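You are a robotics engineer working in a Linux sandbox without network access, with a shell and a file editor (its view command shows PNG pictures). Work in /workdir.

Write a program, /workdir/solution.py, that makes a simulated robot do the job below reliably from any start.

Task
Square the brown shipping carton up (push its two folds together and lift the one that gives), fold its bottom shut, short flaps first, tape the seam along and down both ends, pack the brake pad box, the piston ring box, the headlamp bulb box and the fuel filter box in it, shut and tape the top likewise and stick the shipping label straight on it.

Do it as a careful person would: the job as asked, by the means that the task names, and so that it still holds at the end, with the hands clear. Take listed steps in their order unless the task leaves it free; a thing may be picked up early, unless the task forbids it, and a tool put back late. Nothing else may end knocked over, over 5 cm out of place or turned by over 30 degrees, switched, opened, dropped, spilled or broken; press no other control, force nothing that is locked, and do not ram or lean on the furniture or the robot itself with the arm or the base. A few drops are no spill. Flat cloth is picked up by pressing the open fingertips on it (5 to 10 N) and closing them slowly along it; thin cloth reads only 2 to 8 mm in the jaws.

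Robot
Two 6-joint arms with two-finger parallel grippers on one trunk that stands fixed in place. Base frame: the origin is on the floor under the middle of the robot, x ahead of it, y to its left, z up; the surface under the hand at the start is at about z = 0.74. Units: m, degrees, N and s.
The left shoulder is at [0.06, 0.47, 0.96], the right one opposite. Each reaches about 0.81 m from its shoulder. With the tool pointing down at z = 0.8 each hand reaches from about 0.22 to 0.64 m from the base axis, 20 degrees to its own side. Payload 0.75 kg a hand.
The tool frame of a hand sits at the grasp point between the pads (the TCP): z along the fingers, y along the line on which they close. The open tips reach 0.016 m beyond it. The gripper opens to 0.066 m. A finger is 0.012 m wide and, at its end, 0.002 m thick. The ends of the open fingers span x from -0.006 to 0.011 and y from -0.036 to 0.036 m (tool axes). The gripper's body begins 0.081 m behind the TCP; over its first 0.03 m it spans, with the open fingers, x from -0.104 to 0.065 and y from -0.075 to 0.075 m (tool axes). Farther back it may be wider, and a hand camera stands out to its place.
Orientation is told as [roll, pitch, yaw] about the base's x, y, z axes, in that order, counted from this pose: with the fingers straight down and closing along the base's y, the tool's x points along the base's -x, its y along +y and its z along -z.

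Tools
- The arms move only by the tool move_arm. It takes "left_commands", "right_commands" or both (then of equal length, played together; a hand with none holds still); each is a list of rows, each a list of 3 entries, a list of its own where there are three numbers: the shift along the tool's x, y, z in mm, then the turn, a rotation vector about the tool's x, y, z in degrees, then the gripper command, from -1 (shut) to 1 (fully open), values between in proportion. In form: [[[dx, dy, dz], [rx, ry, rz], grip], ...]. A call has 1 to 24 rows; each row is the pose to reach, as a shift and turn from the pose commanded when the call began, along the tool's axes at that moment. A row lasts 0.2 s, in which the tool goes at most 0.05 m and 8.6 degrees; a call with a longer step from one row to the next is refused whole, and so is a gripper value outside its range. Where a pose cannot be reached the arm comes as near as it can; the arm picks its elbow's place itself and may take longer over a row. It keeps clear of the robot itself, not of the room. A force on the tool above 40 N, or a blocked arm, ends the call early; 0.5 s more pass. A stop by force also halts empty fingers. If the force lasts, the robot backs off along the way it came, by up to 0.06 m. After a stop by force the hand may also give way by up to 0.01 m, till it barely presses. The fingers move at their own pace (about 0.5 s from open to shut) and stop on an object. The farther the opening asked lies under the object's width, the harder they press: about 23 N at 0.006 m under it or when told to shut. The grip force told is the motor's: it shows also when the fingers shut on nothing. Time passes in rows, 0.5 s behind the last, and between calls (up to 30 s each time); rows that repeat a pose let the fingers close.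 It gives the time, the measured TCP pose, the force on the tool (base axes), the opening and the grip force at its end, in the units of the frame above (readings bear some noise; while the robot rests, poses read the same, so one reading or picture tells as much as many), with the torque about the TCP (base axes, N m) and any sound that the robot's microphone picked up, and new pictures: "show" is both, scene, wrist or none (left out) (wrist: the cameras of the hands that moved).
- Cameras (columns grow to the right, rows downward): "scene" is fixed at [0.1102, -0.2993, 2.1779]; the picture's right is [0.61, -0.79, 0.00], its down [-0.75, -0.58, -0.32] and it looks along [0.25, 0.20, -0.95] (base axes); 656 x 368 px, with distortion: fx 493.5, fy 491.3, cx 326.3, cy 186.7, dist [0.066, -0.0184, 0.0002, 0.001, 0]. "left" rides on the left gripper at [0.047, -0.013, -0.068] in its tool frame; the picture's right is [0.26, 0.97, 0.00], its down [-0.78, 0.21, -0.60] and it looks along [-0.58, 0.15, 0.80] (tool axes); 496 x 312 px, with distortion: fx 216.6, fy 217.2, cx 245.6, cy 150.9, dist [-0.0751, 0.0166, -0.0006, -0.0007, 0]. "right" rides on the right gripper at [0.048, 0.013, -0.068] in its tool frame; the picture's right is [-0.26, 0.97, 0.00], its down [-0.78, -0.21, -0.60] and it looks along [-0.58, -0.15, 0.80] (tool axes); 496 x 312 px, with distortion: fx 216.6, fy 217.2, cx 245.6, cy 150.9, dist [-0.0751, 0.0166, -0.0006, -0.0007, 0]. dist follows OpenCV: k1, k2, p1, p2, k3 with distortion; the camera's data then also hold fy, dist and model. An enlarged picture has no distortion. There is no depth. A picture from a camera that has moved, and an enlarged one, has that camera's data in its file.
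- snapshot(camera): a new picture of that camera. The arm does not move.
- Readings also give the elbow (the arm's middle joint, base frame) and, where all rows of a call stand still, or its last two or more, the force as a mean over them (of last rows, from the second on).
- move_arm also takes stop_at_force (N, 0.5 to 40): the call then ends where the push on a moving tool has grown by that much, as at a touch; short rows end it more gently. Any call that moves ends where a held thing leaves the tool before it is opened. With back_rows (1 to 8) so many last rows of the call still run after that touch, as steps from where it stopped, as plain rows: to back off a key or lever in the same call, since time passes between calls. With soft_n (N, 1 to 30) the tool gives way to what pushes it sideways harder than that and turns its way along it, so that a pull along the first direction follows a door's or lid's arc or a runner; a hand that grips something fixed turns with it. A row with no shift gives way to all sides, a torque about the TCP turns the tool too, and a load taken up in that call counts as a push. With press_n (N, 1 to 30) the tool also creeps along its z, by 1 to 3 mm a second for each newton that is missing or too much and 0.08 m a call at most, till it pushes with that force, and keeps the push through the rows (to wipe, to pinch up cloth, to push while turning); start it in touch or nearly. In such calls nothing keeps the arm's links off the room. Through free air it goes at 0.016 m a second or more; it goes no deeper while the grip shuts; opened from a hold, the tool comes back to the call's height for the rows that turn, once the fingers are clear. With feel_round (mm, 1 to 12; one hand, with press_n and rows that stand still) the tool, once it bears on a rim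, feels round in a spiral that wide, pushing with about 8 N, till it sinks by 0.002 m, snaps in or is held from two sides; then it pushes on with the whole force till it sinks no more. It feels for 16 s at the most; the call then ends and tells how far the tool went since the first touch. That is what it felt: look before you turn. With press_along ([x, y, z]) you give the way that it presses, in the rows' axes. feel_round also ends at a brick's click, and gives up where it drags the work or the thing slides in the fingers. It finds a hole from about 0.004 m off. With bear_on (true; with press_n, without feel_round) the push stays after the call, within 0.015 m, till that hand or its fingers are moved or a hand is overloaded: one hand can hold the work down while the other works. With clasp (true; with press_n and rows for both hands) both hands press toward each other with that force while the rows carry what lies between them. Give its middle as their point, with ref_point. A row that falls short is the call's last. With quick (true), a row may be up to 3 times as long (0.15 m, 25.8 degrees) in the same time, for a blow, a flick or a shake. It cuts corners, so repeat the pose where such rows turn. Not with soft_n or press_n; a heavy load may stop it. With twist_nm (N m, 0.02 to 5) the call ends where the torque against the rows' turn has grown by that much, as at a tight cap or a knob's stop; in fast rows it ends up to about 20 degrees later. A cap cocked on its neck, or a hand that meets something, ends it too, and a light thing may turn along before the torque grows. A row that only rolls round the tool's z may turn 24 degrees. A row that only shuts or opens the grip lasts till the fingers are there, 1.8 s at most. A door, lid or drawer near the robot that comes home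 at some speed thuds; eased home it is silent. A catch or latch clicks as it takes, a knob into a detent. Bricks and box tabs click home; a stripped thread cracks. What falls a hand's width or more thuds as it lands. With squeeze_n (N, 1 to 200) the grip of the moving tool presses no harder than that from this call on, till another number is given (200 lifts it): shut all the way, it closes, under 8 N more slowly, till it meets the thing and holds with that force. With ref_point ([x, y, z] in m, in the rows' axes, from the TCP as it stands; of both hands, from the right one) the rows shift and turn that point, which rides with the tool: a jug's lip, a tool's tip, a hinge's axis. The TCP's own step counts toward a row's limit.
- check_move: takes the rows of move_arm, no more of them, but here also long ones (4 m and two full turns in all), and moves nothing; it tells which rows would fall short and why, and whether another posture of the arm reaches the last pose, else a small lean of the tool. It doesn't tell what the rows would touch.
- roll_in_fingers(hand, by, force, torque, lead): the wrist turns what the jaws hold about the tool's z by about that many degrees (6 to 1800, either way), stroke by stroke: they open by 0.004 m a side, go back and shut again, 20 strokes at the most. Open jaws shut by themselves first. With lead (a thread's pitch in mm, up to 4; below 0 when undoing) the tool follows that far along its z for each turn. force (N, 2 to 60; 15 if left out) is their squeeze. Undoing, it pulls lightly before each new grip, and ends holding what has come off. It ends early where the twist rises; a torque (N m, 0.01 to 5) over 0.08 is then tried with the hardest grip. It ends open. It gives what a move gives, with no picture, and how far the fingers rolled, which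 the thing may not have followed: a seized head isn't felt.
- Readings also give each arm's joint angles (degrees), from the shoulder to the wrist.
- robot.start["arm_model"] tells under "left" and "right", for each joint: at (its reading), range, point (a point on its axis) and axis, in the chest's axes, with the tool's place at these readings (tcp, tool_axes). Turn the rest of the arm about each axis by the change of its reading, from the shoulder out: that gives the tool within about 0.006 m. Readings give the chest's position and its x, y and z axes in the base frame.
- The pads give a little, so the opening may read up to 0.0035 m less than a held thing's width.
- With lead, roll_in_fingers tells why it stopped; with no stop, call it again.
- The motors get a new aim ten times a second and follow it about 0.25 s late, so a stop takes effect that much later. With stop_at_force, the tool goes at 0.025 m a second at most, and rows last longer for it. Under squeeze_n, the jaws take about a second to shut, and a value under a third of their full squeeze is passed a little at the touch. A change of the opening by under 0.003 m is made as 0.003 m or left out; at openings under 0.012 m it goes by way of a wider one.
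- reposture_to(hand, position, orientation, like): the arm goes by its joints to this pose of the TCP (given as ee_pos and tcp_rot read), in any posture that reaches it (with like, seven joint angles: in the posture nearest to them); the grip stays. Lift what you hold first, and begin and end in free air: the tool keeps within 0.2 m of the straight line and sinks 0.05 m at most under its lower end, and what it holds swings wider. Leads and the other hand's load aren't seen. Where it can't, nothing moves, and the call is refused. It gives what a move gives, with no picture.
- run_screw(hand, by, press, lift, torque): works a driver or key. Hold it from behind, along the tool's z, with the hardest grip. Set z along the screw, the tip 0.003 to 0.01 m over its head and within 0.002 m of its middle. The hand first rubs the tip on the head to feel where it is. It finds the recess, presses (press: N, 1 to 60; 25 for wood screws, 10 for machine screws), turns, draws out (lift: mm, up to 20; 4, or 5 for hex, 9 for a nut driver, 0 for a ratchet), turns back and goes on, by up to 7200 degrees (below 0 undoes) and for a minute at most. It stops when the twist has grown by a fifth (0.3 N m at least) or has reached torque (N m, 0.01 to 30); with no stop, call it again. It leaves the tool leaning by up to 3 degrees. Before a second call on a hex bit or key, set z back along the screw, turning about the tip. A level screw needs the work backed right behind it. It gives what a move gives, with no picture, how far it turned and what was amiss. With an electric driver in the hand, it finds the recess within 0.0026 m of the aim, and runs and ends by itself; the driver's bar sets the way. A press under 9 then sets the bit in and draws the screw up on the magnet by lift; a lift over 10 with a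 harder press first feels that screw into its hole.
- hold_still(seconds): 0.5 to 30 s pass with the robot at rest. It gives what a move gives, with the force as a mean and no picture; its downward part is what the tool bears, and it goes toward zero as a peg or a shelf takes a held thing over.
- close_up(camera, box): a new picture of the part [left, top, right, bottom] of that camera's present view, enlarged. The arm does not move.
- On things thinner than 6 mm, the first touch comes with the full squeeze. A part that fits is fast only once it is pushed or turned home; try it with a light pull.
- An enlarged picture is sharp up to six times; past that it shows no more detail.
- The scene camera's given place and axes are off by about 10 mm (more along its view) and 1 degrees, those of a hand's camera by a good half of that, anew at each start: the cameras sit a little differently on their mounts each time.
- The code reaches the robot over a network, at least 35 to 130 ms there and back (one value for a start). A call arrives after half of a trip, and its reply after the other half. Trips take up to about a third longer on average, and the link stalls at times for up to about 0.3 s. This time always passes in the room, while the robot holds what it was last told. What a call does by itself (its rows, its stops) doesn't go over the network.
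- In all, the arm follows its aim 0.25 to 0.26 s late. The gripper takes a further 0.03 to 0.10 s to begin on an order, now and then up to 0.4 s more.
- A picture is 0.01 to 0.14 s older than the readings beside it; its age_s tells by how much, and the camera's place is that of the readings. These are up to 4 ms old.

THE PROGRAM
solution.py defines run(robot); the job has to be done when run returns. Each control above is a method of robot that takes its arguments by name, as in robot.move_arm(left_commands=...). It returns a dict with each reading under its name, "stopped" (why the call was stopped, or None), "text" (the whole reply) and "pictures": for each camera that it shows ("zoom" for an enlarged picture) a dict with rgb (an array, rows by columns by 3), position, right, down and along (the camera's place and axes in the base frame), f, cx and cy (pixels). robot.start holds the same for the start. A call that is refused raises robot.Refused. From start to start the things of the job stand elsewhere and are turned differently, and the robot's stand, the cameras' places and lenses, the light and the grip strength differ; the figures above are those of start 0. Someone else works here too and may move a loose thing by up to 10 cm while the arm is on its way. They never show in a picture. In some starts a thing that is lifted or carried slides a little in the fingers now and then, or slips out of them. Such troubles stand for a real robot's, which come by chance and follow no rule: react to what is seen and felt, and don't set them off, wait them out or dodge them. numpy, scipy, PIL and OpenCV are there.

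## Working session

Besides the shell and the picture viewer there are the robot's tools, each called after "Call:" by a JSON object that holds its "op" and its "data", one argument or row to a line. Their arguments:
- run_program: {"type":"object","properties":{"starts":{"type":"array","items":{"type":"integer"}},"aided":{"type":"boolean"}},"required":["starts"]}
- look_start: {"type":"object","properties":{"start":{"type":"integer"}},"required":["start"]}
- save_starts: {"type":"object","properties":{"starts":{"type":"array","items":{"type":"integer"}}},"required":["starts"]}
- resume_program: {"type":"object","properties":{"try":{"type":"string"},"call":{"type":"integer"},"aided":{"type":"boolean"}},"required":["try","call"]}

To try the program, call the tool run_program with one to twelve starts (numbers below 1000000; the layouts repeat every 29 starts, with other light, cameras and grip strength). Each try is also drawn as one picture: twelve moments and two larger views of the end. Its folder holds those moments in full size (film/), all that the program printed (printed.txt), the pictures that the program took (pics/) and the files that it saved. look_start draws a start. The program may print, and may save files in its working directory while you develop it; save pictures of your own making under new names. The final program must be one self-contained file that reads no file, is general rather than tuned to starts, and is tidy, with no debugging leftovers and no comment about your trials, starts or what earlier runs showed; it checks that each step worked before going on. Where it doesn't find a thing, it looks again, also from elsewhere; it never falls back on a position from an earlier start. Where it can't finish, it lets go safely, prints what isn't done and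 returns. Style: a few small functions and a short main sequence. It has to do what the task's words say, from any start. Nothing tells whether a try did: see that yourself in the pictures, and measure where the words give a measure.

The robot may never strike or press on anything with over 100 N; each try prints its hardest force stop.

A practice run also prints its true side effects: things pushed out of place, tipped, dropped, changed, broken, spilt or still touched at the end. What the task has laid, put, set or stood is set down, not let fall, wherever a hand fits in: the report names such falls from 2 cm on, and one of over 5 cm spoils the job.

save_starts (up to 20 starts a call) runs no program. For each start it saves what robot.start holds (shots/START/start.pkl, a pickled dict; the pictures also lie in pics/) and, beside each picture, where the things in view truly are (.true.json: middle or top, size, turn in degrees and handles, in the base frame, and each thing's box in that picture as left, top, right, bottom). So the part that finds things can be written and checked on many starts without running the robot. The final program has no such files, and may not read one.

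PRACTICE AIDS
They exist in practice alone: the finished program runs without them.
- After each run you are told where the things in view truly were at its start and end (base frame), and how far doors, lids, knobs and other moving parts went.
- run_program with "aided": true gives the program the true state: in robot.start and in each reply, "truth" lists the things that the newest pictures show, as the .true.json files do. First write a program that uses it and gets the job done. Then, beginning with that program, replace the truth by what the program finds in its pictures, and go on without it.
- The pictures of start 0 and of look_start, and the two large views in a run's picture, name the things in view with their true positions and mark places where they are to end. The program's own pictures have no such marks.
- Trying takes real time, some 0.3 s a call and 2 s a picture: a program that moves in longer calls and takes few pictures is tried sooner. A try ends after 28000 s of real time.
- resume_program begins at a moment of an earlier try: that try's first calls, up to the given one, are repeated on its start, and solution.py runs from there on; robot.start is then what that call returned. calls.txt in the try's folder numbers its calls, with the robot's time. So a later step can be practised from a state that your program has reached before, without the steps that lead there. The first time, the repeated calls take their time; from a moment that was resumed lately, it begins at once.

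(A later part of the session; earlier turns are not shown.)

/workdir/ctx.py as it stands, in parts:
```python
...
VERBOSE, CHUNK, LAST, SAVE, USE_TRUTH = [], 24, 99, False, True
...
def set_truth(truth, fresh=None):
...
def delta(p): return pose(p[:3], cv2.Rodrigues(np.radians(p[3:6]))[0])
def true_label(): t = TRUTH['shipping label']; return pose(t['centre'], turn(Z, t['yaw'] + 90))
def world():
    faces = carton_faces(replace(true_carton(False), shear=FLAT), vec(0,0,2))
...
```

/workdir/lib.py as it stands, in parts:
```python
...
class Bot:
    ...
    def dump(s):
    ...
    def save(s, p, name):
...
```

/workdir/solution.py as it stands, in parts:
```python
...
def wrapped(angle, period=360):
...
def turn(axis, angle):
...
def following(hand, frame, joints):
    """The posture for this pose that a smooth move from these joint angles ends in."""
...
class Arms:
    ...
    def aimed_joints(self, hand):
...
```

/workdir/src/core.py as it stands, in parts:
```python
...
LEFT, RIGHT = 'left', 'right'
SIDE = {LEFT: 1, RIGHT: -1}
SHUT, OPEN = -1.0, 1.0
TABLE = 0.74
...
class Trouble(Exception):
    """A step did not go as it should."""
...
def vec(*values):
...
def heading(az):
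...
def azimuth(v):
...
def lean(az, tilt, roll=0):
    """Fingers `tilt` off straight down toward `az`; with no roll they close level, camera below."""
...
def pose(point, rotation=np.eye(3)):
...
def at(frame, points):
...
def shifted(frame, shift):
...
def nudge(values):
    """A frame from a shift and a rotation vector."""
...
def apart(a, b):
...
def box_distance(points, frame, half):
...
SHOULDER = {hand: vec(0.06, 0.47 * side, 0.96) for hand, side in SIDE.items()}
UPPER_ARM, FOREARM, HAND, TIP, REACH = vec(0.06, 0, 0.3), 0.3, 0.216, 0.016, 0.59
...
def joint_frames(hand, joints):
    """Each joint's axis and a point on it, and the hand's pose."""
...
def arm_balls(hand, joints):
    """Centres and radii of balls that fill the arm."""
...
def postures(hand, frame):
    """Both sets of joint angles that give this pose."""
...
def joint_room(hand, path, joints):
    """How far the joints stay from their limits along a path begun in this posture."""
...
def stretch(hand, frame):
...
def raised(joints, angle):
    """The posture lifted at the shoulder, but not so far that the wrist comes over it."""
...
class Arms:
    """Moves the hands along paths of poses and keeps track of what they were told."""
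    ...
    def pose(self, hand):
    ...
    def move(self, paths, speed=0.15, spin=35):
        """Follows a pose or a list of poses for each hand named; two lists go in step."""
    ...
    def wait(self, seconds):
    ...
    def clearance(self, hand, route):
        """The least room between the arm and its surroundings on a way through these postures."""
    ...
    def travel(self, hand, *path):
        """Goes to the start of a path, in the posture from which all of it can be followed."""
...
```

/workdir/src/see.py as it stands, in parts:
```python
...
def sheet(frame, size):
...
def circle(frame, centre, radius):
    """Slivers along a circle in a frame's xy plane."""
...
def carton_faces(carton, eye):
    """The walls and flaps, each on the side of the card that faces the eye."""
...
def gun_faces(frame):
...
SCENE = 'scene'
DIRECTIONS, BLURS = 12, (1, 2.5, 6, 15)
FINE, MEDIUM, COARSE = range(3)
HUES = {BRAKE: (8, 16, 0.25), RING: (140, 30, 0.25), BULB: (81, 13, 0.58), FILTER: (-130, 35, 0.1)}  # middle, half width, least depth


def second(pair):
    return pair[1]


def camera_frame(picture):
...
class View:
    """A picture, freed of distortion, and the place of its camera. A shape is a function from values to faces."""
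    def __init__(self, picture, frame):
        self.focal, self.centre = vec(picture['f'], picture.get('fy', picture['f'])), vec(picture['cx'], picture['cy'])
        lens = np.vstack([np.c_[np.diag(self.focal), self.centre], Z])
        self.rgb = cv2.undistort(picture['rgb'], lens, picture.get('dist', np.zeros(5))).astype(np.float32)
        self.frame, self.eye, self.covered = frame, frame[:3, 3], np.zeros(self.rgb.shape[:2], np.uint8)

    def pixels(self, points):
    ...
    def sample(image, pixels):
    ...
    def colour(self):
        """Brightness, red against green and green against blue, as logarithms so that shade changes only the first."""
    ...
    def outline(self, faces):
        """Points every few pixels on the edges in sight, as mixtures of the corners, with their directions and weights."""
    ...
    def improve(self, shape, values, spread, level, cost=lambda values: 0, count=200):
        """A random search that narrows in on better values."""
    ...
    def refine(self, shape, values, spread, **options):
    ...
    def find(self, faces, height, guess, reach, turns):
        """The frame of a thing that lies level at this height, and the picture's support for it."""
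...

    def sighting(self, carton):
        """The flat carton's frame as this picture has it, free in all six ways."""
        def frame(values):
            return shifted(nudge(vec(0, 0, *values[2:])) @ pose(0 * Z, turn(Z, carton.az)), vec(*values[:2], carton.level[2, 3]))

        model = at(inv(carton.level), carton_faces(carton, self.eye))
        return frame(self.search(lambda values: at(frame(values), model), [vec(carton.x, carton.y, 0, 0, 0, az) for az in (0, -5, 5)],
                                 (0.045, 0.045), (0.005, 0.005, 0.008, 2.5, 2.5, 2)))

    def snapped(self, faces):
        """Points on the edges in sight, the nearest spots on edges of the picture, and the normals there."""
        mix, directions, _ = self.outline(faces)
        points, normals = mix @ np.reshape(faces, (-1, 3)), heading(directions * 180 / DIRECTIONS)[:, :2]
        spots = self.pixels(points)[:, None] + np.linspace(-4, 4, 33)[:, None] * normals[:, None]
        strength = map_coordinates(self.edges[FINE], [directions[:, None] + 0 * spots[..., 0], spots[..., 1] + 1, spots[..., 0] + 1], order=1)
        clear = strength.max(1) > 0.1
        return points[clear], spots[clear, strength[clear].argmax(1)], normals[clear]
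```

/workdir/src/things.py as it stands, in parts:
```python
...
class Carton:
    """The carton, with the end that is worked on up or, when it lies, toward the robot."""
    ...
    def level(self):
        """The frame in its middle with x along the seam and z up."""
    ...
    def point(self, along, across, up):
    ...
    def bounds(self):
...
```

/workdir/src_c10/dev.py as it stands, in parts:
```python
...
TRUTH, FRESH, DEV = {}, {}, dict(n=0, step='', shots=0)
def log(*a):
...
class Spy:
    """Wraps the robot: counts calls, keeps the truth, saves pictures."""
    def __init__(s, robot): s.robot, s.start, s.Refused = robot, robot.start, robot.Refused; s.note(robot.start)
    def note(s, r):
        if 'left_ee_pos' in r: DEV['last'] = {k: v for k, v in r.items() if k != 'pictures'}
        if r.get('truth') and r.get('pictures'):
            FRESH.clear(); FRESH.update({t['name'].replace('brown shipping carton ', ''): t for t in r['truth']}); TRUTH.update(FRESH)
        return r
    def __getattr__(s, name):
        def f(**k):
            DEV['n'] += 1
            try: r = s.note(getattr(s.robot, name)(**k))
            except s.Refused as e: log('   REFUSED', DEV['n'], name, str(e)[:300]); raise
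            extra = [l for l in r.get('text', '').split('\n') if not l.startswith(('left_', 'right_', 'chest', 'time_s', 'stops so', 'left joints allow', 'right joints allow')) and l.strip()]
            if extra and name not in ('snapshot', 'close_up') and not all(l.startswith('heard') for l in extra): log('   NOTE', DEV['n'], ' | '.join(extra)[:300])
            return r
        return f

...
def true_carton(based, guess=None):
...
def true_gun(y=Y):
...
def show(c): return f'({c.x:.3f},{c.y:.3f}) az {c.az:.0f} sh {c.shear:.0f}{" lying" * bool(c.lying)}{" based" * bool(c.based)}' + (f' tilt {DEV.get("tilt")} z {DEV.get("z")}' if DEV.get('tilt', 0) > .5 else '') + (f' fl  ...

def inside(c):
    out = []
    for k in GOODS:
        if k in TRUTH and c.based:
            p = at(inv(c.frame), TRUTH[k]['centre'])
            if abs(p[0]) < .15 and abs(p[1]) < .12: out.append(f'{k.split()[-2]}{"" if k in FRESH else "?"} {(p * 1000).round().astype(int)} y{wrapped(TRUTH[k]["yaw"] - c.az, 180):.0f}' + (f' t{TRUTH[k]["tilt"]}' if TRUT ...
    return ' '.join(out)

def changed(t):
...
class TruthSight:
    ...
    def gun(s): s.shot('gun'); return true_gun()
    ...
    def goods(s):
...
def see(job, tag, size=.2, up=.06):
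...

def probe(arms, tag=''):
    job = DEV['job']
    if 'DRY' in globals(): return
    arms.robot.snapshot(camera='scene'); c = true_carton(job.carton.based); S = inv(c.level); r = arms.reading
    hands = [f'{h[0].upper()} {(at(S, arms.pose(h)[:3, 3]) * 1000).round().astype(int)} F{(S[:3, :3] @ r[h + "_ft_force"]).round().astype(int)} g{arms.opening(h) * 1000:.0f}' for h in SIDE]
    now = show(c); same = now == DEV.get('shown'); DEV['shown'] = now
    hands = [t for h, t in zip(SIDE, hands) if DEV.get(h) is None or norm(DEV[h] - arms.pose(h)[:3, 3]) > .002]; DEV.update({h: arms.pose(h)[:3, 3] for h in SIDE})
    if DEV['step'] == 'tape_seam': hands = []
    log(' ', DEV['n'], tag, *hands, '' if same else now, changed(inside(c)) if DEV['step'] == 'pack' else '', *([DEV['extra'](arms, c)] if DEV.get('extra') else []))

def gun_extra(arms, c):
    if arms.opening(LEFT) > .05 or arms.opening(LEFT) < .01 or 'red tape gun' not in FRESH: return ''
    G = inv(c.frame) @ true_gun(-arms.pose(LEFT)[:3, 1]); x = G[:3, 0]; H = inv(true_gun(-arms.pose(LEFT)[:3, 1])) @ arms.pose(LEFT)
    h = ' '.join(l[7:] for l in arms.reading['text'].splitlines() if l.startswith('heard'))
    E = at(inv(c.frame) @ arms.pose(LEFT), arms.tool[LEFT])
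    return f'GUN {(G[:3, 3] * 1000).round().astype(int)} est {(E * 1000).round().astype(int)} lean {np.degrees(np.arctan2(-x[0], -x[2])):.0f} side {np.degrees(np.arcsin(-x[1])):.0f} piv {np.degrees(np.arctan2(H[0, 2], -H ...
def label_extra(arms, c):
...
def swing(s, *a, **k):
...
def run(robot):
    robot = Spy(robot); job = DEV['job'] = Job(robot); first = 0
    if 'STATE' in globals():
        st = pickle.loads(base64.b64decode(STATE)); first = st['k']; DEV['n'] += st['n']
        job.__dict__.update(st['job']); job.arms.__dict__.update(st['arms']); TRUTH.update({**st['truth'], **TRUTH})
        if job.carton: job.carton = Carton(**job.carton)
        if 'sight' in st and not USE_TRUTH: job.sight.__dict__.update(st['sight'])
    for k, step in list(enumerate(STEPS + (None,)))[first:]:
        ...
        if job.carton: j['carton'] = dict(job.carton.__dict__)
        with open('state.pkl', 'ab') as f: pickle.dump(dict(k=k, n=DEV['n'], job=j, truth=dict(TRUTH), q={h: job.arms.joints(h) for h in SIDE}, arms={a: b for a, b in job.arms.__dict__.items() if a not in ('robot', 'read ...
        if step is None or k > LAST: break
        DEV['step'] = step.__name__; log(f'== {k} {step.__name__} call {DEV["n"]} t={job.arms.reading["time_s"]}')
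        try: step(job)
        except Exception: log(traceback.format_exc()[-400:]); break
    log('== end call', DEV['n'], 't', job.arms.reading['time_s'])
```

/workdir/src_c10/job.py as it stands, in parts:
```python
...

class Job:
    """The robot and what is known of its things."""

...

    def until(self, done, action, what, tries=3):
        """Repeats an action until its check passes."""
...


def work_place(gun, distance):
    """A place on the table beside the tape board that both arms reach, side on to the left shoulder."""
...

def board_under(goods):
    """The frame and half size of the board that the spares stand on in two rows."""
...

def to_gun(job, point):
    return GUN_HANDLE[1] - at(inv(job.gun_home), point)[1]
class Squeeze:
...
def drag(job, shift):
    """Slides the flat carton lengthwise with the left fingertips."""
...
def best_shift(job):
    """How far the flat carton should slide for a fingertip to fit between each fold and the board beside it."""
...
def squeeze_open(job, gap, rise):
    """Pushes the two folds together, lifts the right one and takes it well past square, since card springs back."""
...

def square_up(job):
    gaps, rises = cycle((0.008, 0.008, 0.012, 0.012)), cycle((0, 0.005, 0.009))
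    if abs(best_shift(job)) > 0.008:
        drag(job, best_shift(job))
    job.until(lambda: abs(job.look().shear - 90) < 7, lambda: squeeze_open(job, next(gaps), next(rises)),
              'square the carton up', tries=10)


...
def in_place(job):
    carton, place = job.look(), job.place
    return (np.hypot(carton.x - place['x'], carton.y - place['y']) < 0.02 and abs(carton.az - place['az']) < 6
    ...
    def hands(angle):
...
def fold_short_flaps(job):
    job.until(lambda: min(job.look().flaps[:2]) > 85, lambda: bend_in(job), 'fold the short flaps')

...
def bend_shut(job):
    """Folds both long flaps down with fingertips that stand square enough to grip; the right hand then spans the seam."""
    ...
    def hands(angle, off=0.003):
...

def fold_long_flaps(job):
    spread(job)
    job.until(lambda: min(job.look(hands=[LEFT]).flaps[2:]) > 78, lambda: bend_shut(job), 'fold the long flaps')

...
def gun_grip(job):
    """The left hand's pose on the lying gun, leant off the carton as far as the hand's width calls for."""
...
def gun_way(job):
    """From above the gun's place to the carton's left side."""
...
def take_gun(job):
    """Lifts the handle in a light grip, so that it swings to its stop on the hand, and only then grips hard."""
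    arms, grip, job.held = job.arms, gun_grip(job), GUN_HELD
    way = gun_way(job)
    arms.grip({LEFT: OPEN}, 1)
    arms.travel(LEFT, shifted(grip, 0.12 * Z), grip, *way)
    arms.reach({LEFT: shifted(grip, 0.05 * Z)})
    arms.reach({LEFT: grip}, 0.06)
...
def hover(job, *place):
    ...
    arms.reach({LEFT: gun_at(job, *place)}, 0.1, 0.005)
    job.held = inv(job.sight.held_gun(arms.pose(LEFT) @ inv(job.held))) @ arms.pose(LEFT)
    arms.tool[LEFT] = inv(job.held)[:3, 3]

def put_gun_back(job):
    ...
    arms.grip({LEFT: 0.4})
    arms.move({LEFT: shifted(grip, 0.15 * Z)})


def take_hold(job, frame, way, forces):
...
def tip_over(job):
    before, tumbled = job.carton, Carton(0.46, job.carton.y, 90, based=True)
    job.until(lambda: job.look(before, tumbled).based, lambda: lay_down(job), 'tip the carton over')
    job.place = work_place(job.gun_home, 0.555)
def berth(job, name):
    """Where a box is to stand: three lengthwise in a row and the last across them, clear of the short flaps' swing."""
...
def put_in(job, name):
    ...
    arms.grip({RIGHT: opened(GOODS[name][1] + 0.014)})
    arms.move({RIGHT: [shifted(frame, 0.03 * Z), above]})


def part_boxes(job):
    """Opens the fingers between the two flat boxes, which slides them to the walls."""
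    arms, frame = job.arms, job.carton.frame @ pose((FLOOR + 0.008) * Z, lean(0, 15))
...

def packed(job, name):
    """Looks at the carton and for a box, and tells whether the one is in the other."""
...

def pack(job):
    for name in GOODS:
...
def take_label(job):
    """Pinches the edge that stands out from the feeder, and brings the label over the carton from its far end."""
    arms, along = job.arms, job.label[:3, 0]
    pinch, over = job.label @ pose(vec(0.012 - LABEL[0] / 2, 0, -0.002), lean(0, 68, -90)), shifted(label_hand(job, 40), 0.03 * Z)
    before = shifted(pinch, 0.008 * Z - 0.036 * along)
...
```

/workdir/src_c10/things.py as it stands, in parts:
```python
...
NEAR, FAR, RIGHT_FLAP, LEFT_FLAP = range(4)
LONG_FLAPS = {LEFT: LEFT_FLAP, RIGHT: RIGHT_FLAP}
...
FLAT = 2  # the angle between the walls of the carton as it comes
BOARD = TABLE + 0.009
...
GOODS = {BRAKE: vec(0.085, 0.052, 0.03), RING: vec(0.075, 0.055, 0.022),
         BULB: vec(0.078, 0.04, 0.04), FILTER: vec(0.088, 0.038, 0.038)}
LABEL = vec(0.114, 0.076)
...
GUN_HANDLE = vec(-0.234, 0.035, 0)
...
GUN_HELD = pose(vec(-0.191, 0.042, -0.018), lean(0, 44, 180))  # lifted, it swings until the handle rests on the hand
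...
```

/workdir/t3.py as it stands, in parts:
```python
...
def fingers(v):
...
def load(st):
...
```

View /workdir/v/a.png

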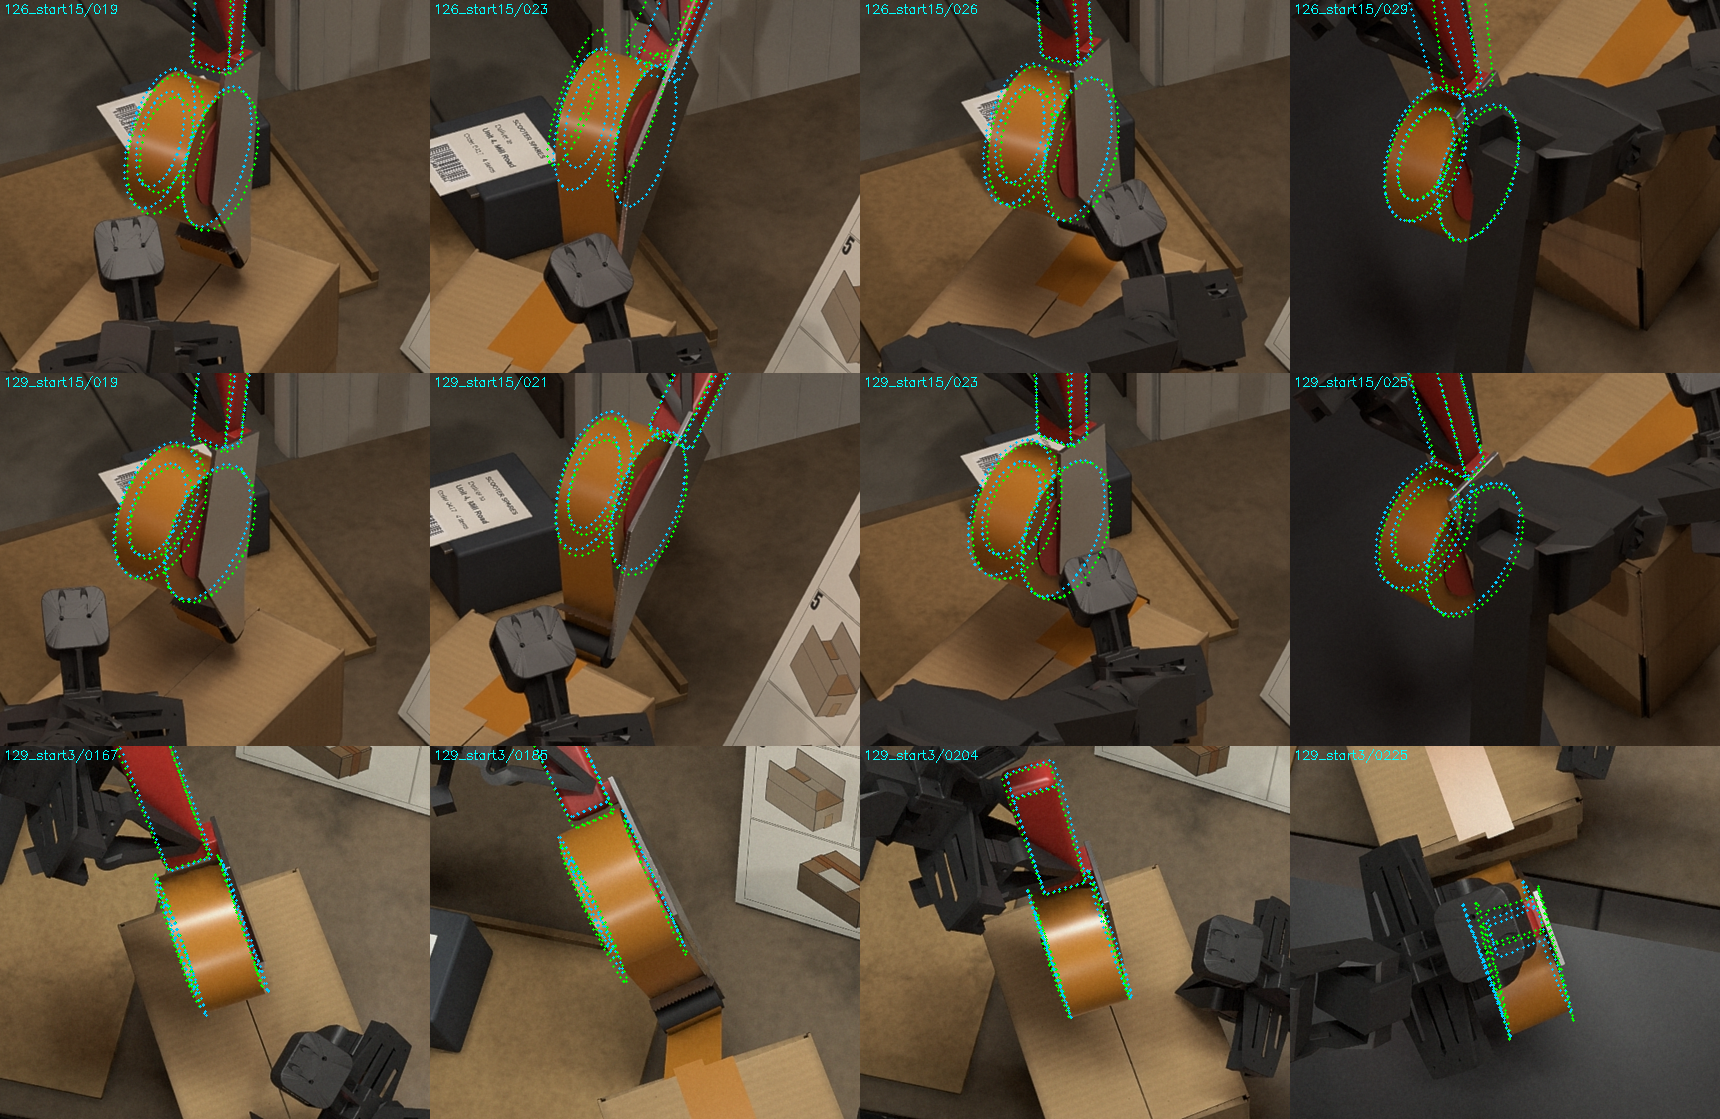

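```bash
cd /workdir && cat >> src/see.py <<'EOF'


class Sight:
    """The three cameras and where they truly sit: the scene camera in the room, the others on the hands."""

    def __init__(self, robot, arms):
        self.robot, self.arms, self.whole = robot, arms, robot.start['pictures'][SCENE]
        self.mounts = {hand: inv(arms.pose(hand)) @ camera_frame(robot.start['pictures'][hand]) for hand in SIDE}
        self.mounts[SCENE] = camera_frame(self.whole)

    def hidden(self, points, centres, radii):
        """Which points these balls hide from the scene camera."""
        eye = self.mounts[SCENE][:3, 3]
        rays = (points - eye) / norm(points - eye, axis=1, keepdims=True)
        return (norm(np.cross(rays[:, None], centres - eye), axis=-1) < radii + 0.025).any(1)

    def scene(self, middle, radius):
        """An enlarged view of what lies round a point, with the arms masked."""
        view = View(self.whole, self.mounts[SCENE])
        centre, half = view.pixels(middle), radius * view.focal[0] / norm(middle - view.eye) * vec(1, 0.75)
        box = np.clip([centre - half, centre + half], 0, view.covered.shape[::-1]).astype(int).ravel().tolist()
        view = View(self.robot.close_up(camera=SCENE, box=box)['pictures']['zoom'], self.mounts[SCENE])
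        for centres, radii in (arm_balls(hand, self.arms.joints(hand)) for hand in SIDE):
            for pixel, size in zip(view.pixels(centres), radii * view.focal[0] / norm(centres - view.eye, axis=1)):
                cv2.circle(view.covered, pixel.astype(int).tolist(), int(size), 1, -1)
        return view

    def wrist(self, hand):
        """A view from a hand's camera, with the dark fingers masked."""
        self.arms.wait(0.4)
        view = View(self.robot.snapshot(camera=hand)['pictures'][hand], self.arms.pose(hand) @ self.mounts[hand])
        dark = np.uint8(view.rgb.max(2) < 0.33 * np.percentile(view.rgb.max(2), 95))
        dark[:len(dark) // 4] = 0
        view.covered = cv2.dilate(cv2.morphologyEx(dark, cv2.MORPH_OPEN, np.ones((7, 7))), np.ones((9, 9)))
        return view

    def calibrate(self, carton, shots):
        """Finds the mounts and joint offsets under which the shots, each a camera, its joints and a view, agree on the flat carton."""
        def meaning(values):
            *mounts, left, right, (x, y, az) = np.split(values * USUAL_ERRORS, range(6, 31, 6))
            return ({camera: self.mounts[camera] @ nudge(error) for camera, error in zip((LEFT, RIGHT, SCENE), mounts)},
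                    {LEFT: left, RIGHT: right}, replace(carton, x=carton.x + x, y=carton.y + y, az=carton.az + az))

        def misses(values):
            (mounts, offsets, placed), found = meaning(values), []
            for (camera, joints, view), (points, spots, normals) in zip(shots, edges):
                view.frame = mounts[camera] if camera == SCENE else joint_frames(camera, joints + offsets[camera])[2] @ mounts[camera]
                found.append(((view.pixels(at(placed.level, points)) - spots) * normals).sum(1))
            return np.concatenate(found)

        def residuals(values):
            pixels = misses(values)
            return np.r_[values, pixels / (1 + pixels ** 2) ** 0.25 / 3]

        values, frames = 0 * USUAL_ERRORS, [view.sighting(carton) for *_, view in shots]
        for _ in range(3):
            edges = [view.snapped(carton, frame) for (*_, view), frame in zip(shots, frames)]
            values = least_squares(residuals, values).x
            frames = [meaning(values)[2].level] * len(shots)
        if np.median(np.abs(misses(values))) > 1.1:
            raise Trouble('the views of the carton do not agree')
        self.mounts, offsets, carton = meaning(values)
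        self.arms.offsets = {hand: self.arms.offsets[hand] + offsets[hand] for hand in SIDE}
        return carton
EOF
python3 - <<'EOF'
p='src/see.py'; s=open(p).read()
s=s.replace('''HUES = {''','''USUAL_ERRORS = np.concatenate([(0.004, 0.004, 0.008, 0.5, 0.5, 0.5)] * 2 + [(0.01, 0.01, 0.015, 1, 1, 1)]  # of the cameras' mounts,
                              + [(1.3, 0.8, 0.8, 2.5, 1.5, 2.5)] * 2 + [(0.03, 0.03, 3)])  # the joints and the carton's place
HUES = {''')
s=s.replace('''        self.frame, self.eye, self.covered = frame, frame[:3, 3], np.zeros(self.rgb.shape[:2], np.uint8)
''','''        self.frame, self.covered = frame, np.zeros(self.rgb.shape[:2], np.uint8)

    @property
    def eye(self):
        return self.frame[:3, 3]
''')
s=s.replace('''    def snapped(self, faces):
        """Points on the edges in sight, the nearest spots on edges of the picture, and the normals there."""
        mix, directions, _ = self.outline(faces)
        points, normals = mix @ np.reshape(faces, (-1, 3)), heading(directions * 180 / DIRECTIONS)[:, :2]
        spots = self.pixels(points)[:, None] +''','''    def snapped(self, carton, frame):
        """Points on the edges of a carton in this frame, the nearest spots on edges of the picture, and the normals there."""
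        model = at(inv(carton.level), carton_faces(carton, self.eye))
        mix, directions, _ = self.outline(at(frame, model))
        points, normals = mix @ model.reshape(-1, 3), heading(directions * 180 / DIRECTIONS)[:, :2]
        spots = self.pixels(at(frame, points))[:, None] +''')
s=s.replace('''    def sighting(self, carton):''','''    def gun(self, guess, reach):
        return self.find(gun_faces, GUN_LEVEL, guess, reach, (0, -10, 10, -20, 20))

    def label(self, guess, reach):
        """The label's frame and how well it shows, by its edges and by being the brightest thing round."""
        frame, support = self.find(lambda frame: sheet(frame, LABEL), FEEDER, guess, reach, (0, -8, 8))
        rim = vec(*LABEL, 0) * [(along, across, 0) for along in np.linspace(0, 0.4, 5) for across in (-0.44, 0.44)]
        inner, outer = (np.median(self.sample(self.colour[..., 0], self.pixels(at(frame, rim * (1, share, 0))))) for share in (1, 1.3))
        return frame, support * (inner > outer + 0.25)

    def held_gun(self, hand, held):
        """The hand's pose in the frame of the gun, which may have slid along the fingers or turned about the line between them."""
        def frame(values):
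            return nudge(vec(0, 0, 0, 0, values[0], 0)) @ inv(held) @ pose(values[1] * X)

        def shape(values):
            return at(hand @ frame(values), model)

        def cost(values):
            return 0.25 * ((values / spread) ** 2).sum(-1)

        model, spread = np.array(gun_faces(np.eye(4))), vec(3, 0.005)
        return inv(frame(self.refine(shape, self.improve(shape, 0 * spread, 2 * spread, COARSE, cost), spread, cost=cost)))

    def sighting(self, carton):''')
s=s.replace('''def second(pair):''','''def place_of(frame):
    return vec(*frame[:2, 3], azimuth(frame[:3, 0]))


def second(pair):''')
open(p,'w').write(s)

p='src/job.py'; s=open(p).read()
a=s.index('class Job:'); b=s.index('    def until(')
s=s[:a]+'''# For each look at the flat carton: the hand's heading off the arm's, its tilt and roll, and its distance.
VIEWPOINTS = ((60, 55, -160, 0.2), (0, 20, -60, 0.2), (-60, 40, -60, 0.22), (30, 40, 60, 0.22),
              (-30, 40, 0, 0.26), (60, 55, 160, 0.2), (-30, 55, 120, 0.2))


def viewpoint(target, rotation, distance):
    """The pose in which a hand's camera sees a point clear of the open fingers."""
    return pose(target - rotation @ vec(-0.4 * distance, 0, distance), rotation)


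class Job:
    """The robot and what is known of its things."""

    def __init__(self, robot):
        self.arms = Arms(robot)
        self.sight = Sight(robot, self.arms)
        self.carton = self.place = self.gun_home = self.held = self.label = self.board = None
        self.goods = {}
        self.arms.obstacles = {'table and boards': (pose(vec(0, 0, TABLE)), vec(2, 2, 0.07)),
                               'stand': (pose(vec(-0.1, 0, TABLE)), vec(0.27, 0.6, 0.1)),
                               'back of the table': (pose(vec(0.9, 0, TABLE)), vec(0.2, 1, 0.25))}

    def clear_view(self, frame, half, hands=SIDE):
        """Swings arms aside until they hide nothing of this box from the scene camera."""
        points = at(frame, half * list(product(*(np.linspace(-1, 1, int(size / 0.03) + 2) for size in half))))
        for hand in hands:
            now = self.arms.joints(hand)
            choices = [raised(now, up) - vec(out, 0, 0, 0, 0, 0) for out in range(0, int(now[0]) + 80, 12) for up in (0, 15, 35)]
            choices = [now] + [joints for joints in choices if self.arms.clearance(hand, [joints]) > 0.04]
            self.arms.swing(hand, min(choices, key=lambda joints: self.sight.hidden(points, *arm_balls(hand, joints)).sum()))

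    def peer(self, hand, target, rotation, distance):
        self.arms.grip({hand: OPEN}, 1)
        self.arms.travel(hand, viewpoint(target, rotation, distance))
        return self.sight.wrist(hand)

    def views(self, frame, half, hands=SIDE):
        """Views of a box: from the scene camera, and then from several sides with the nearer hand if both are free."""
        self.clear_view(frame, half, hands)
        middle = frame[:3, 3]
        yield self.sight.scene(middle, 0.12 + 0.9 * half.max())
        if len(hands) == 2:
            hand = LEFT if middle[1] > 0.1 else RIGHT
            for az in (-20, 25):
                yield self.peer(hand, middle, lean(azimuth(middle - SHOULDER[hand]) + az, 10), 0.26)

    def expect(self, **changes):
        self.carton = replace(self.carton, **changes)
        self.arms.obstacles['carton'] = self.carton.bounds()

    def look(self, *others, loose=(), hands=SIDE):
        """Measures the carton anew; it stands as expected or in one of these other ways."""
        frame, half = self.carton.bounds()
        self.expect(**vars(first_found('carton', 6, (max((view.carton(guess, loose) for guess in (self.carton, *others)), key=second)
                                                     for view in self.views(frame, half + 0.01, hands)))))
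        return self.carton

'''+s[b:]
s=s.replace('''class Job:''','''def first_found(what, least, fits):
    """The first of these fits that shows well enough; later ones, and the looks that they need, are not made."""
    for found, merit in fits:
        if merit > least:
            return found
    raise Trouble(f'the {what} was not found')


class Job:''')
a=s.index('def board_under'); b=s.index('def to_gun')
s=s[:a]+'''def is_easy(arms, hand, frame):
    joints = postures(hand, frame)[0]
    return (0.25 < stretch(hand, frame) < REACH and joint_room(hand, [frame], joints) > 6
            and abs(joints[4]) > 20 and arms.clearance(hand, [joints]) > 0.035)


def calibrate(job):
    """Looks at the flat carton from many sides with both hands, since the joints lie degrees off their readings."""
    arms, carton, shots = job.arms, job.look(), []
    for hand, side in SIDE.items():
        target = carton.point(0.06 * side, 0, 0)
        for az, tilt, roll, distance in VIEWPOINTS:
            frame = viewpoint(target, lean(azimuth(target - SHOULDER[hand]) + side * az, tilt, side * roll), distance)
            if is_easy(arms, hand, frame):
                arms.swing(hand, postures(hand, frame)[0])
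                view = job.sight.wrist(hand)
                shots.append((hand, arms.joints(hand), view))
        if norm(job.look().point(0.2, 0, 0) - carton.point(0.2, 0, 0)) > 0.008:
            raise Trouble('the carton was moved')
    job.expect(**vars(job.sight.calibrate(carton, shots + [(SCENE, None, job.sight.scene(carton.point(0, 0, 0), 0.33))])))


def find_gun(job):
    guess, reach = (vec(0.62, 0.26, 0), (0.14, 0.17)) if job.gun_home is None else (place_of(job.gun_home), (0.12, 0.12))
    views = job.views(pose(vec(*guess[:2], TABLE) + (-0.15, 0.04, 0)), vec(0.08, 0, 0.03) + (*reach, 0))
    job.gun_home = first_found('tape gun', 9, (view.gun(guess, reach) for view in views))


def survey(job):
    job.clear_view(pose(vec(0.43, 0, TABLE)), vec(0.2, 0.33, 0.02))
    job.carton = first_found('carton', 9, (max((view.carton(Carton(0.43, y, 95, FLAT, True)) for y in (-0.08, 0.08)), key=second)
                                           for view in job.views(pose(vec(0.43, 0, TABLE)), vec(0.2, 0.33, 0.02))))
    job.until(lambda: job.arms.offsets[LEFT].any(), lambda: calibrate(job), 'calibrate the arms')
    find_gun(job)
    board = first_found('spares board', 9, (view.find(lambda frame: sheet(frame, SPARES_BOARD), BOARD, vec(0.48, -0.38, 0), (0.16, 0.18), range(0, 180, 8))
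                                            for view in job.views(pose(vec(0.48, -0.38, TABLE)), vec(0.2, 0.24, 0.02))))
    job.place, job.board = work_place(job.gun_home, 0.52), (board, vec(*SPARES_BOARD / 2, 0.05))


'''.replace("    job.clear_view(pose(vec(0.43, 0, TABLE)), vec(0.2, 0.33, 0.02))\n","")+s[b:]

s=s.replace('''def square_up(job):
''','''def is_square(job):
    """The scene camera tells the skew of a lying carton badly, so the right hand's looks into its open end."""
    carton = job.look(*(replace(job.carton, shear=shear) for shear in {FLAT, 25, 57, 90} - {job.carton.shear}))
    if carton.shear > 12:
        job.expect(**vars(job.peer(RIGHT, carton.point(0, 0, 0), lean(carton.az - 55, 25), 0.26).carton(carton)[0]))
    return abs(job.carton.shear - 90) < 12


def square_up(job):
''')
s=s.replace("job.until(lambda: abs(job.look().shear - 90) < 7, lambda: squeeze_open(job, next(gaps), next(rises)),\n              'square the carton up', tries=10)","job.until(lambda: is_square(job), lambda: squeeze_open(job, next(gaps), next(rises)), 'square the carton up', tries=10)")
s=s.replace("""    if abs(best_shift(job)) > 0.008:
        drag(job, best_shift(job))""","""    job.look()
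    if abs(best_shift(job)) > 0.008:
        drag(job, best_shift(job))""")
s=s.replace("carton, place = job.look(), job.place","carton, place = job.look(loose=LONG_FLAPS.values()), job.place")
s=s.replace("min(job.look().flaps[:2]) > 85","min(job.look(loose=(NEAR, FAR)).flaps[:2]) > 85")
s=s.replace('''def fold_long_flaps(job):
    spread(job)
    job.until(lambda: min(job.look(hands=[LEFT]).flaps[2:]) > 78, lambda: bend_shut(job), 'fold the long flaps')''','''def is_held_shut(job):
    sprung = replace(job.carton, flaps=(90, 90, 53, 53))
    return job.look(sprung, loose=LONG_FLAPS.values(), hands=[LEFT]).shut


def fold_long_flaps(job):
    spread(job)
    job.until(lambda: is_held_shut(job), lambda: bend_shut(job), 'fold the long flaps')''')
s=s.replace('''    job.held = inv(job.sight.held_gun(arms.pose(LEFT) @ inv(job.held))) @ arms.pose(LEFT)
''','''    job.held = job.sight.scene(at(arms.pose(LEFT) @ inv(job.held), GUN_HANDLE / 2), 0.2).held_gun(arms.pose(LEFT), job.held)
''')
s=s.replace('''    arms, grip, job.held = job.arms, gun_grip(job), GUN_HELD
    way = gun_way(job)
    arms.grip({LEFT: OPEN}, 1)
    arms.travel(LEFT, shifted(grip, 0.12 * Z), grip, *way)
''','''    arms, job.held = job.arms, GUN_HELD
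    arms.grip({LEFT: OPEN}, 1)
    arms.travel(LEFT, shifted(gun_grip(job), 0.12 * Z), gun_grip(job), *gun_way(job))
    job.gun_home = first_found('tape gun', 5, [job.sight.wrist(LEFT).gun(place_of(job.gun_home), (0.04, 0.04))])
    grip, way = gun_grip(job), gun_way(job)
''')
s=s.replace('''    arms.move({LEFT: shifted(grip, 0.15 * Z)})
''','''    arms.move({LEFT: shifted(grip, 0.15 * Z)})
    find_gun(job)
''')
s=s.replace('''    job.until(lambda: job.look(before, tumbled).based,''','''    turned_only = Carton(0.46, job.carton.y, 90, flaps=before.flaps)
    job.until(lambda: job.look(before, tumbled, turned_only).based,''')
a=s.index('def packed('); b=s.index('def pack(job)')
s=s[:a]+'''def inside(job, frame):
    return box_distance(frame[:3, 3] * (1, 1, 0), pose(job.carton.level[:3, 3] * (1, 1, 0), job.carton.level[:3, :3]), vec(0.11, 0.08, 1)) < 0


def floor_under(job, name, frame):
    if inside(job, frame):
        return berth(job, name)[2, 3] - GOODS[name][2] / 2
    return BOARD if box_distance(frame[:3, 3], *job.board) < 0 else TABLE


def sightings(job, name):
    """Looks for a box where it should be, then on the board, in the carton and between them, and each time from right above it."""
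    board, carton = job.board[0], job.carton.level
    places = [job.goods[name]] * (name in job.goods) + [board, carton, pose((board + carton)[:3, 3] / 2)]
    for az, place in product((0, 50), places):
        for _ in range(2):
            close, floor = place is job.goods.get(name), floor_under(job, name, place)
            target, distance = vec(*place[:2, 3], floor + 0.02), 0.13 if close and not inside(job, place) else 0.24
            heading_ = azimuth(target - SHOULDER[RIGHT]) + az - 20
            frame, merit = job.peer(RIGHT, target, lean(heading_, 0), distance).box(name, floor)
            if merit < 1.5 or frame[1, 3] > job.carton.y + 0.13:
                break
            if close and apart(frame, place)[0] < 0.04:
                yield frame, merit * distance / 0.13
            place = job.goods[name] = frame


def packed(job, name):
    job.look()
    job.goods[name] = first_found(name, 5, sightings(job, name))
    return inside(job, job.goods[name])


'''+s[b:]
s=s.replace('''    arms.move({RIGHT: [shifted(frame, 0.03 * Z), above]})


def part_boxes''','''    arms.move({RIGHT: [shifted(frame, 0.03 * Z), above]})
    job.goods[name] = berth(job, name)


def part_boxes''')
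s=s.replace('''    arms, along = job.arms, job.label[:3, 0]
''','''    guess = place_of(job.gun_home @ pose(GUN_HANDLE + (0.155, 0.164, 0)))
    job.label = first_found('label', 5, (view.label(guess, (0.1, 0.1)) for view in job.views(pose(vec(*guess[:2], FEEDER)), vec(0.1, 0.1, 0.01))))
    job.label = first_found('label', 5, [job.peer(LEFT, job.label[:3, 3], lean(0, 30, -90), 0.13).label(place_of(job.label), (0.03, 0.03))])
    arms, along = job.arms, job.label[:3, 0]
''')
open(p,'w').write(s)
EOF
grep -n "Sight\|sight\|shot" src/dev.py | cut -c1-140
```

```text
7:TRUTH, FRESH, DEV = {}, {}, dict(n=0, step='', shots=0)
26:            if extra and name not in ('snapshot', 'close_up') and not all(l.startswith('heard') for l in extra): log('   NOTE', DEV['n'],
82:class TruthSight:
83:    def __init__(s, robot): s.robot = robot; s.view = robot.snapshot(camera='scene')['pictures']['scene']
88:    def shot(s, tag, centre=None, size=.3):
89:        p = s.robot.snapshot(camera='scene')['pictures']['scene']; fresh = dict(FRESH); out = dict(scene=p)
100:        s.shot('carton', guess.level[:3, 3]); c = true_carton(guess.based or any(o.based for o in others), guess); log(DEV['n'], 'look',
101:    def flat_carton(s): s.shot('flat'); return true_carton(False)
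102:    def gun(s): s.shot('gun'); return true_gun()
103:    def held_gun(s, guess): DEV['guess'] = guess; s.shot('held', at(guess, (-.08, .03, 0)), .2); return true_gun(guess[:3, 1])
105:        s.shot('goods'); return {k: pose(TRUTH[k]['centre'], turn(Z, TRUTH[k]['yaw'])) for k in GOODS}
107:        DEV['guess'] = k; s.shot('box', vec(*TRUTH[k]['centre']), .15); return pose(TRUTH[k]['centre'], turn(Z, TRUTH[k]['yaw']))
110:if 'Sight' not in globals() or USE_TRUTH: Sight = TruthSight
114:    global SAVE; was, SAVE = SAVE, True; TruthSight.shot(job.sight, tag, job.carton.level[:3, 3] + up * Z, size); SAVE = was
119:    arms.robot.snapshot(camera='scene'); c = true_carton(job.carton.based); S = inv(c.level); r = arms.reading
166:        if 'sight' in st and not USE_TRUTH: job.sight.__dict__.update(st['sight'])
168:        j = {a: b for a, b in job.__dict__.items() if a not in ('arms', 'sight')}
170:        with open('state.pkl', 'ab') as f: pickle.dump(dict(k=k, n=DEV['n'], job=j, truth=dict(TRUTH), q={h: job.arms.joints(h) for h in
```

```bash
cd /workdir && python3 - <<'EOF'
p='src/dev.py'; s=open(p).read()
a=s.index('class TruthSight:'); b=s.index('def probe(')
s=s[:a]+'''def keep(view, tag):
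    DEV['view'] = view
    if SAVE: pickle.dump(dict(rgb=view.rgb.astype(np.uint8), view={k: view.__dict__[k] for k in ('focal', 'centre', 'frame', 'covered')}, truth=dict(TRUTH), fresh=dict(FRESH),
                              carton=DEV['job'].carton and vars(DEV['job'].carton), hands={h: DEV['job'].arms.pose(h) for h in SIDE}, held=DEV['job'].held), open(f'{DEV["n"]:04d}_{DEV["step"]}_{tag}.pkl', 'wb'))
    return view
_scene, _wrist = Sight.scene, Sight.wrist
Sight.scene = lambda s, *a: keep(_scene(s, *a), 'scene')
Sight.wrist = lambda s, hand: keep(_wrist(s, hand), hand)
def refresh():
    if TRUTH: DEV['job'].arms.robot.snapshot(camera='scene')
    return bool(TRUTH)
def mm(v): return (np.array(v) * 1000).round().astype(int)
def versus(c):
    if not refresh(): return ''
    t = true_carton(c.based, c); e = vec(1000 * (c.x - t.x), 1000 * (c.y - t.y), wrapped(c.az - t.az, 180), c.shear - t.shear, *np.subtract(c.flaps, t.flaps) * DEV['flaps seen'] * (not t.lying))
    if DEV['stale']: return 'stale'
    if c.lying != t.lying or c.based != t.based or DEV['tilt'] > 4 or (abs(e - np.r_[DEV.get('gauge', (0, 0)), [0] * 6]) > (5, 5, 2.5, 5, 8, 8, 8, 8)).any(): return '!! TRUE ' + show(t)
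    if DEV['step'] == 'survey': DEV['gauge'] = e[:2]; return str(e[:3].round(1))
    return ''
_first = first_found
def first_found(what, least, fits):
    ms = []
    def each():
        for f, m in fits: ms.append(round(m)); yield f, m
    try: f = _first(what, least, each())
    except Trouble: log(' ', DEV['n'], what, 'NOT FOUND', ms); raise
    if what == 'carton':
        DEV['tilt'] = 0; text = show(f); v = versus(f)
        if v or text != DEV.get('looked'): log(' ', DEV['n'], text, 'm', *ms, v, changed(inside_text(f)) if TRUTH else '')
        DEV['looked'] = text
    else:
        t = TRUTH and (true_gun() if what == 'tape gun' else true_label() if what == 'label' else what in TRUTH and pose(TRUTH[what]['centre'], turn(Z, TRUTH[what]['yaw'] + 90 * (what == 'spares board'))))
        o = GUN_HANDLE * (what == 'tape gun')
        log(' ', DEV['n'], what, mm(at(f, o))[:2], f'{azimuth(f[:3, 0]):.0f} m', *ms, *(['err', mm(at(f, o) - at(t, o)), round(wrapped(azimuth(f[:3, 0]) - azimuth(t[:3, 0]), 180))] if isinstance(t, np.ndarray) else []))
    return f
def true_label(): t = TRUTH['shipping label']; return pose(t['centre'], turn(Z, t['yaw'] + 90))
_is_square = is_square
def is_square(job):
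    r = _is_square(job)
    if job.carton.shear > 12: DEV['tilt'] = 0; log('   wrist', show(job.carton), versus(job.carton))
    return r
_hover = hover
def hover(job, *place):
    before = job.held; _hover(job, *place)
    if SAVE: job.sight.wrist(LEFT)
    if refresh() and 'red tape gun' in FRESH:
        H = job.arms.pose(LEFT); T = true_gun(-H[:3, 1]); e = lambda held: mm(T[:3, :3].T @ ((H @ inv(held) - T)[:3, 3] - (*DEV.get('gauge', vec(0, 0)) / 1000, 0)))
        log('   held err: nominal', e(GUN_HELD), 'fit', e(job.held))
def see(job, tag, size=.2, up=.06):
    if 'DRY' not in globals(): Image.fromarray(_scene(job.sight, job.carton.level[:3, 3] + up * Z, size).rgb.astype(np.uint8)).save(f'{DEV["n"]:04d}_{DEV["step"]}_{tag}.png')

'''+s[b:]
s=s.replace('def inside(c):','def inside_text(c):').replace('changed(inside(c))','changed(inside_text(c))')
s=s.replace("def __init__(s, robot): s.robot, s.start, s.Refused = robot, robot.start, robot.Refused; s.note(robot.start)",
"""def __init__(s, robot):
        s.robot, s.start, s.Refused = robot, dict(robot.start), robot.Refused; s.note(robot.start)
        if 'STATE' in globals(): s.start = {**s.hold_still(seconds=.5), 'pictures': {c: s.snapshot(camera=c)['pictures'][c] for c in (LEFT, RIGHT, SCENE)}}""")
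s=s.replace("if 'sight' in st and not USE_TRUTH: job.sight.__dict__.update(st['sight'])","job.sight.__dict__.update(st['sight']); DEV['gauge'] = st['gauge']")
s=s.replace("dict(k=k, n=DEV['n'], job=j,","dict(k=k, n=DEV['n'], gauge=DEV.get('gauge', vec(0, 0)), job=j,").replace("('robot', 'arms', 'view')","('robot', 'arms', 'whole')")
s=s.replace("d{(following(LEFT, arms.aim[LEFT], arms.joints(LEFT)) - arms.joints(LEFT))","d{(arms.aimed_joints(LEFT) - arms.joints(LEFT))")
s=s.replace("log(f'== {k} {step.__name__} call {DEV[\"n\"]} t={job.arms.reading[\"time_s\"]}')","log(f'== {k} {step.__name__} {DEV[\"n\"]} t={job.arms.reading[\"time_s\"]:.0f}')")
s=s.replace("        except Exception: log(traceback.format_exc()[-400:]); break","        except Exception: log(traceback.format_exc()[-400:]); break\n        if k == 0: log('   offsets', *(job.arms.offsets[h].round(1) for h in SIDE))")
open(p,'w').write(s)
s=open('ctx.py').read()
s=s.replace("def true_label(): t = TRUTH['shipping label']; return pose(t['centre'], turn(Z, t['yaw'] + 90))\n","")
s+='''def saved(f):
    d = pickle.load(open(f, 'rb')); v = View.__new__(View); v.__dict__.update(d['view']); v.rgb = d['rgb'].astype(np.float32); set_truth(d['truth'], d['fresh'])
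    d['carton'] = d['carton'] and Carton(**d['carton']); return v, d
'''
open('ctx.py','w').write(s)
EOF
./b.py -s && python3 -c "
import ast;ast.parse(open('solution.py').read())" && python3 -m pyflakes solution.py 2>/dev/null | head
```

```text
(no output)
```

Call:
{"op": "run_program", "data": {
  "starts": [3],
  "aided": true
}}

```text
start 3: the program ran to its end; ended at 822 s after 484 calls; force stops 0; side effects: none; picture: runs/132_start3/film.png
truly, at the start (base frame, m): brake pad box middle [0.435, -0.424, 0.764], turned -17.0 degrees; brown shipping carton inside top [0.37, -0.008, 0.828], turned -96.0 degrees; piston ring box middle [0.412, -0.522, 0.76], turned -10.0 degrees; headlamp bulb box middle [0.581, -0.458, 0.769], turned -12.0 degrees; fuel filter box middle [0.558, -0.556, 0.768], turned -15.0 degrees; shipping label middle [0.504, 0.413, 0.824], turned -92.0 degrees; brown shipping carton left bottom flap middle [0.328, 0.032, 0.749], turned to 0.0 degrees (shut 90.0, open 0.0); brown shipping carton front bottom flap middle [0.321, -0.003, 0.742], turned to 0.0 degrees (shut 90.0, open 0.0); brown shipping carton left wall middle [0.418, 0.022, 0.749], turned to 2.0 degrees (shut 90.0, open 0.0); brown shipping carton left top flap middle [0.507, 0.013, 0.749], turned to 0.0 degrees (shut 90.0, open 0.0); brown shipping carton front top flap middle [0.508, -0.022, 0.742], turned to 0.0 degrees (shut 90.0, open 0.0); brown shipping carton back bottom flap middle [0.304, -0.172, 0.752], turned to 0.0 degrees (shut 90.0, open 0.0); brown shipping carton back wall middle [0.397, -0.182, 0.752], turned to 178.0 degrees (shut 90.0, open 0.0); brown shipping carton right wall middle [0.393, -0.217, 0.745], turned to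 2.0 degrees (shut 90.0, open 0.0); brown shipping carton back top flap middle [0.49, -0.191, 0.752], turned to 0.0 degrees (shut 90.0, open 0.0); spares board middle [0.507, -0.492, 0.75], turned -103.0 degrees
truly, at the end (base frame, m): brown shipping carton middle [0.436, -0.048, 0.793], turned -137.0 degrees; brake pad box middle [0.435, -0.424, 0.764], turned -17.0 degrees; brown shipping carton inside top [0.377, 0.016, 0.748], turned -137.0 degrees; piston ring box middle [0.412, -0.522, 0.76], turned -10.0 degrees; headlamp bulb box middle [0.581, -0.458, 0.769], turned -12.0 degrees; fuel filter box middle [0.558, -0.556, 0.768], turned -15.0 degrees; shipping label middle [0.504, 0.413, 0.824], turned -92.0 degrees; brown shipping carton front top flap middle [0.447, -0.06, 0.883], turned to -23.7 degrees (shut 90.0, open 0.0); brown shipping carton right top flap middle [0.286, -0.068, 0.883], turned to 1.3 degrees (shut 90.0, open 0.0); carton leaflet middle [0.746, -0.088, 0.873], turned -99.0 degrees; brown shipping carton front bottom flap middle [0.406, -0.016, 0.742], turned to 89.8 degrees (shut 90.0, open 0.0); brown shipping carton right wall middle [0.285, -0.069, 0.793], turned to 88.0 degrees (shut 90.0, open 0.0); brown shipping carton left top flap middle [0.463, 0.097, 0.883], turned to 1.3 degrees (shut 90.0, open 0.0); brown shipping carton back top flap middle [0.301, 0.089, 0.882], turned to -23.9 degrees (shut 90.0, open 0.0); brown shipping carton right bottom flap middle [0.316, -0.039, 0.746], turned to 89.7 degrees (shut 90.0, open 0.0); brown shipping carton left wall middle [0.464, 0.097, 0.793], turned to 88.0 degrees (shut 90.0, open 0.0)
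truly, parts that move: brown shipping carton left bottom flap turns from 90 (shut) to 0 (open) degrees: 0 at the start, 0 to 153.5 on the way, 89.7 at the end; brown shipping carton front bottom flap turns from 90 (shut) to 0 (open) degrees: 0 at the start, -45.7 to 90.4 on the way, 89.8 at the end; brown shipping carton left wall turns from 90 (shut) to 0 (open) degrees: 2 at the start, 2 to 135 on the way, 88 at the end; brown shipping carton left top flap turns from 90 (shut) to 0 (open) degrees: 0 at the start, 0 to 1.3 on the way, 1.3 at the end; brown shipping carton front top flap turns from 90 (shut) to 0 (open) degrees: 0 at the start, -45.5 to 3.1 on the way, -23.7 at the end; brown shipping carton back bottom flap turns from 90 (shut) to 0 (open) degrees: 0 at the start, -45 to 90.3 on the way, 90 at the end; brown shipping carton back wall turns from 90 (shut) to 0 (open) degrees: 178 at the start, 45 to 178 on the way, 92 at the end; brown shipping carton right wall turns from 90 (shut) to 0 (open) degrees: 2 at the start, 2 to 100.1 on the way, 88 at the end
```

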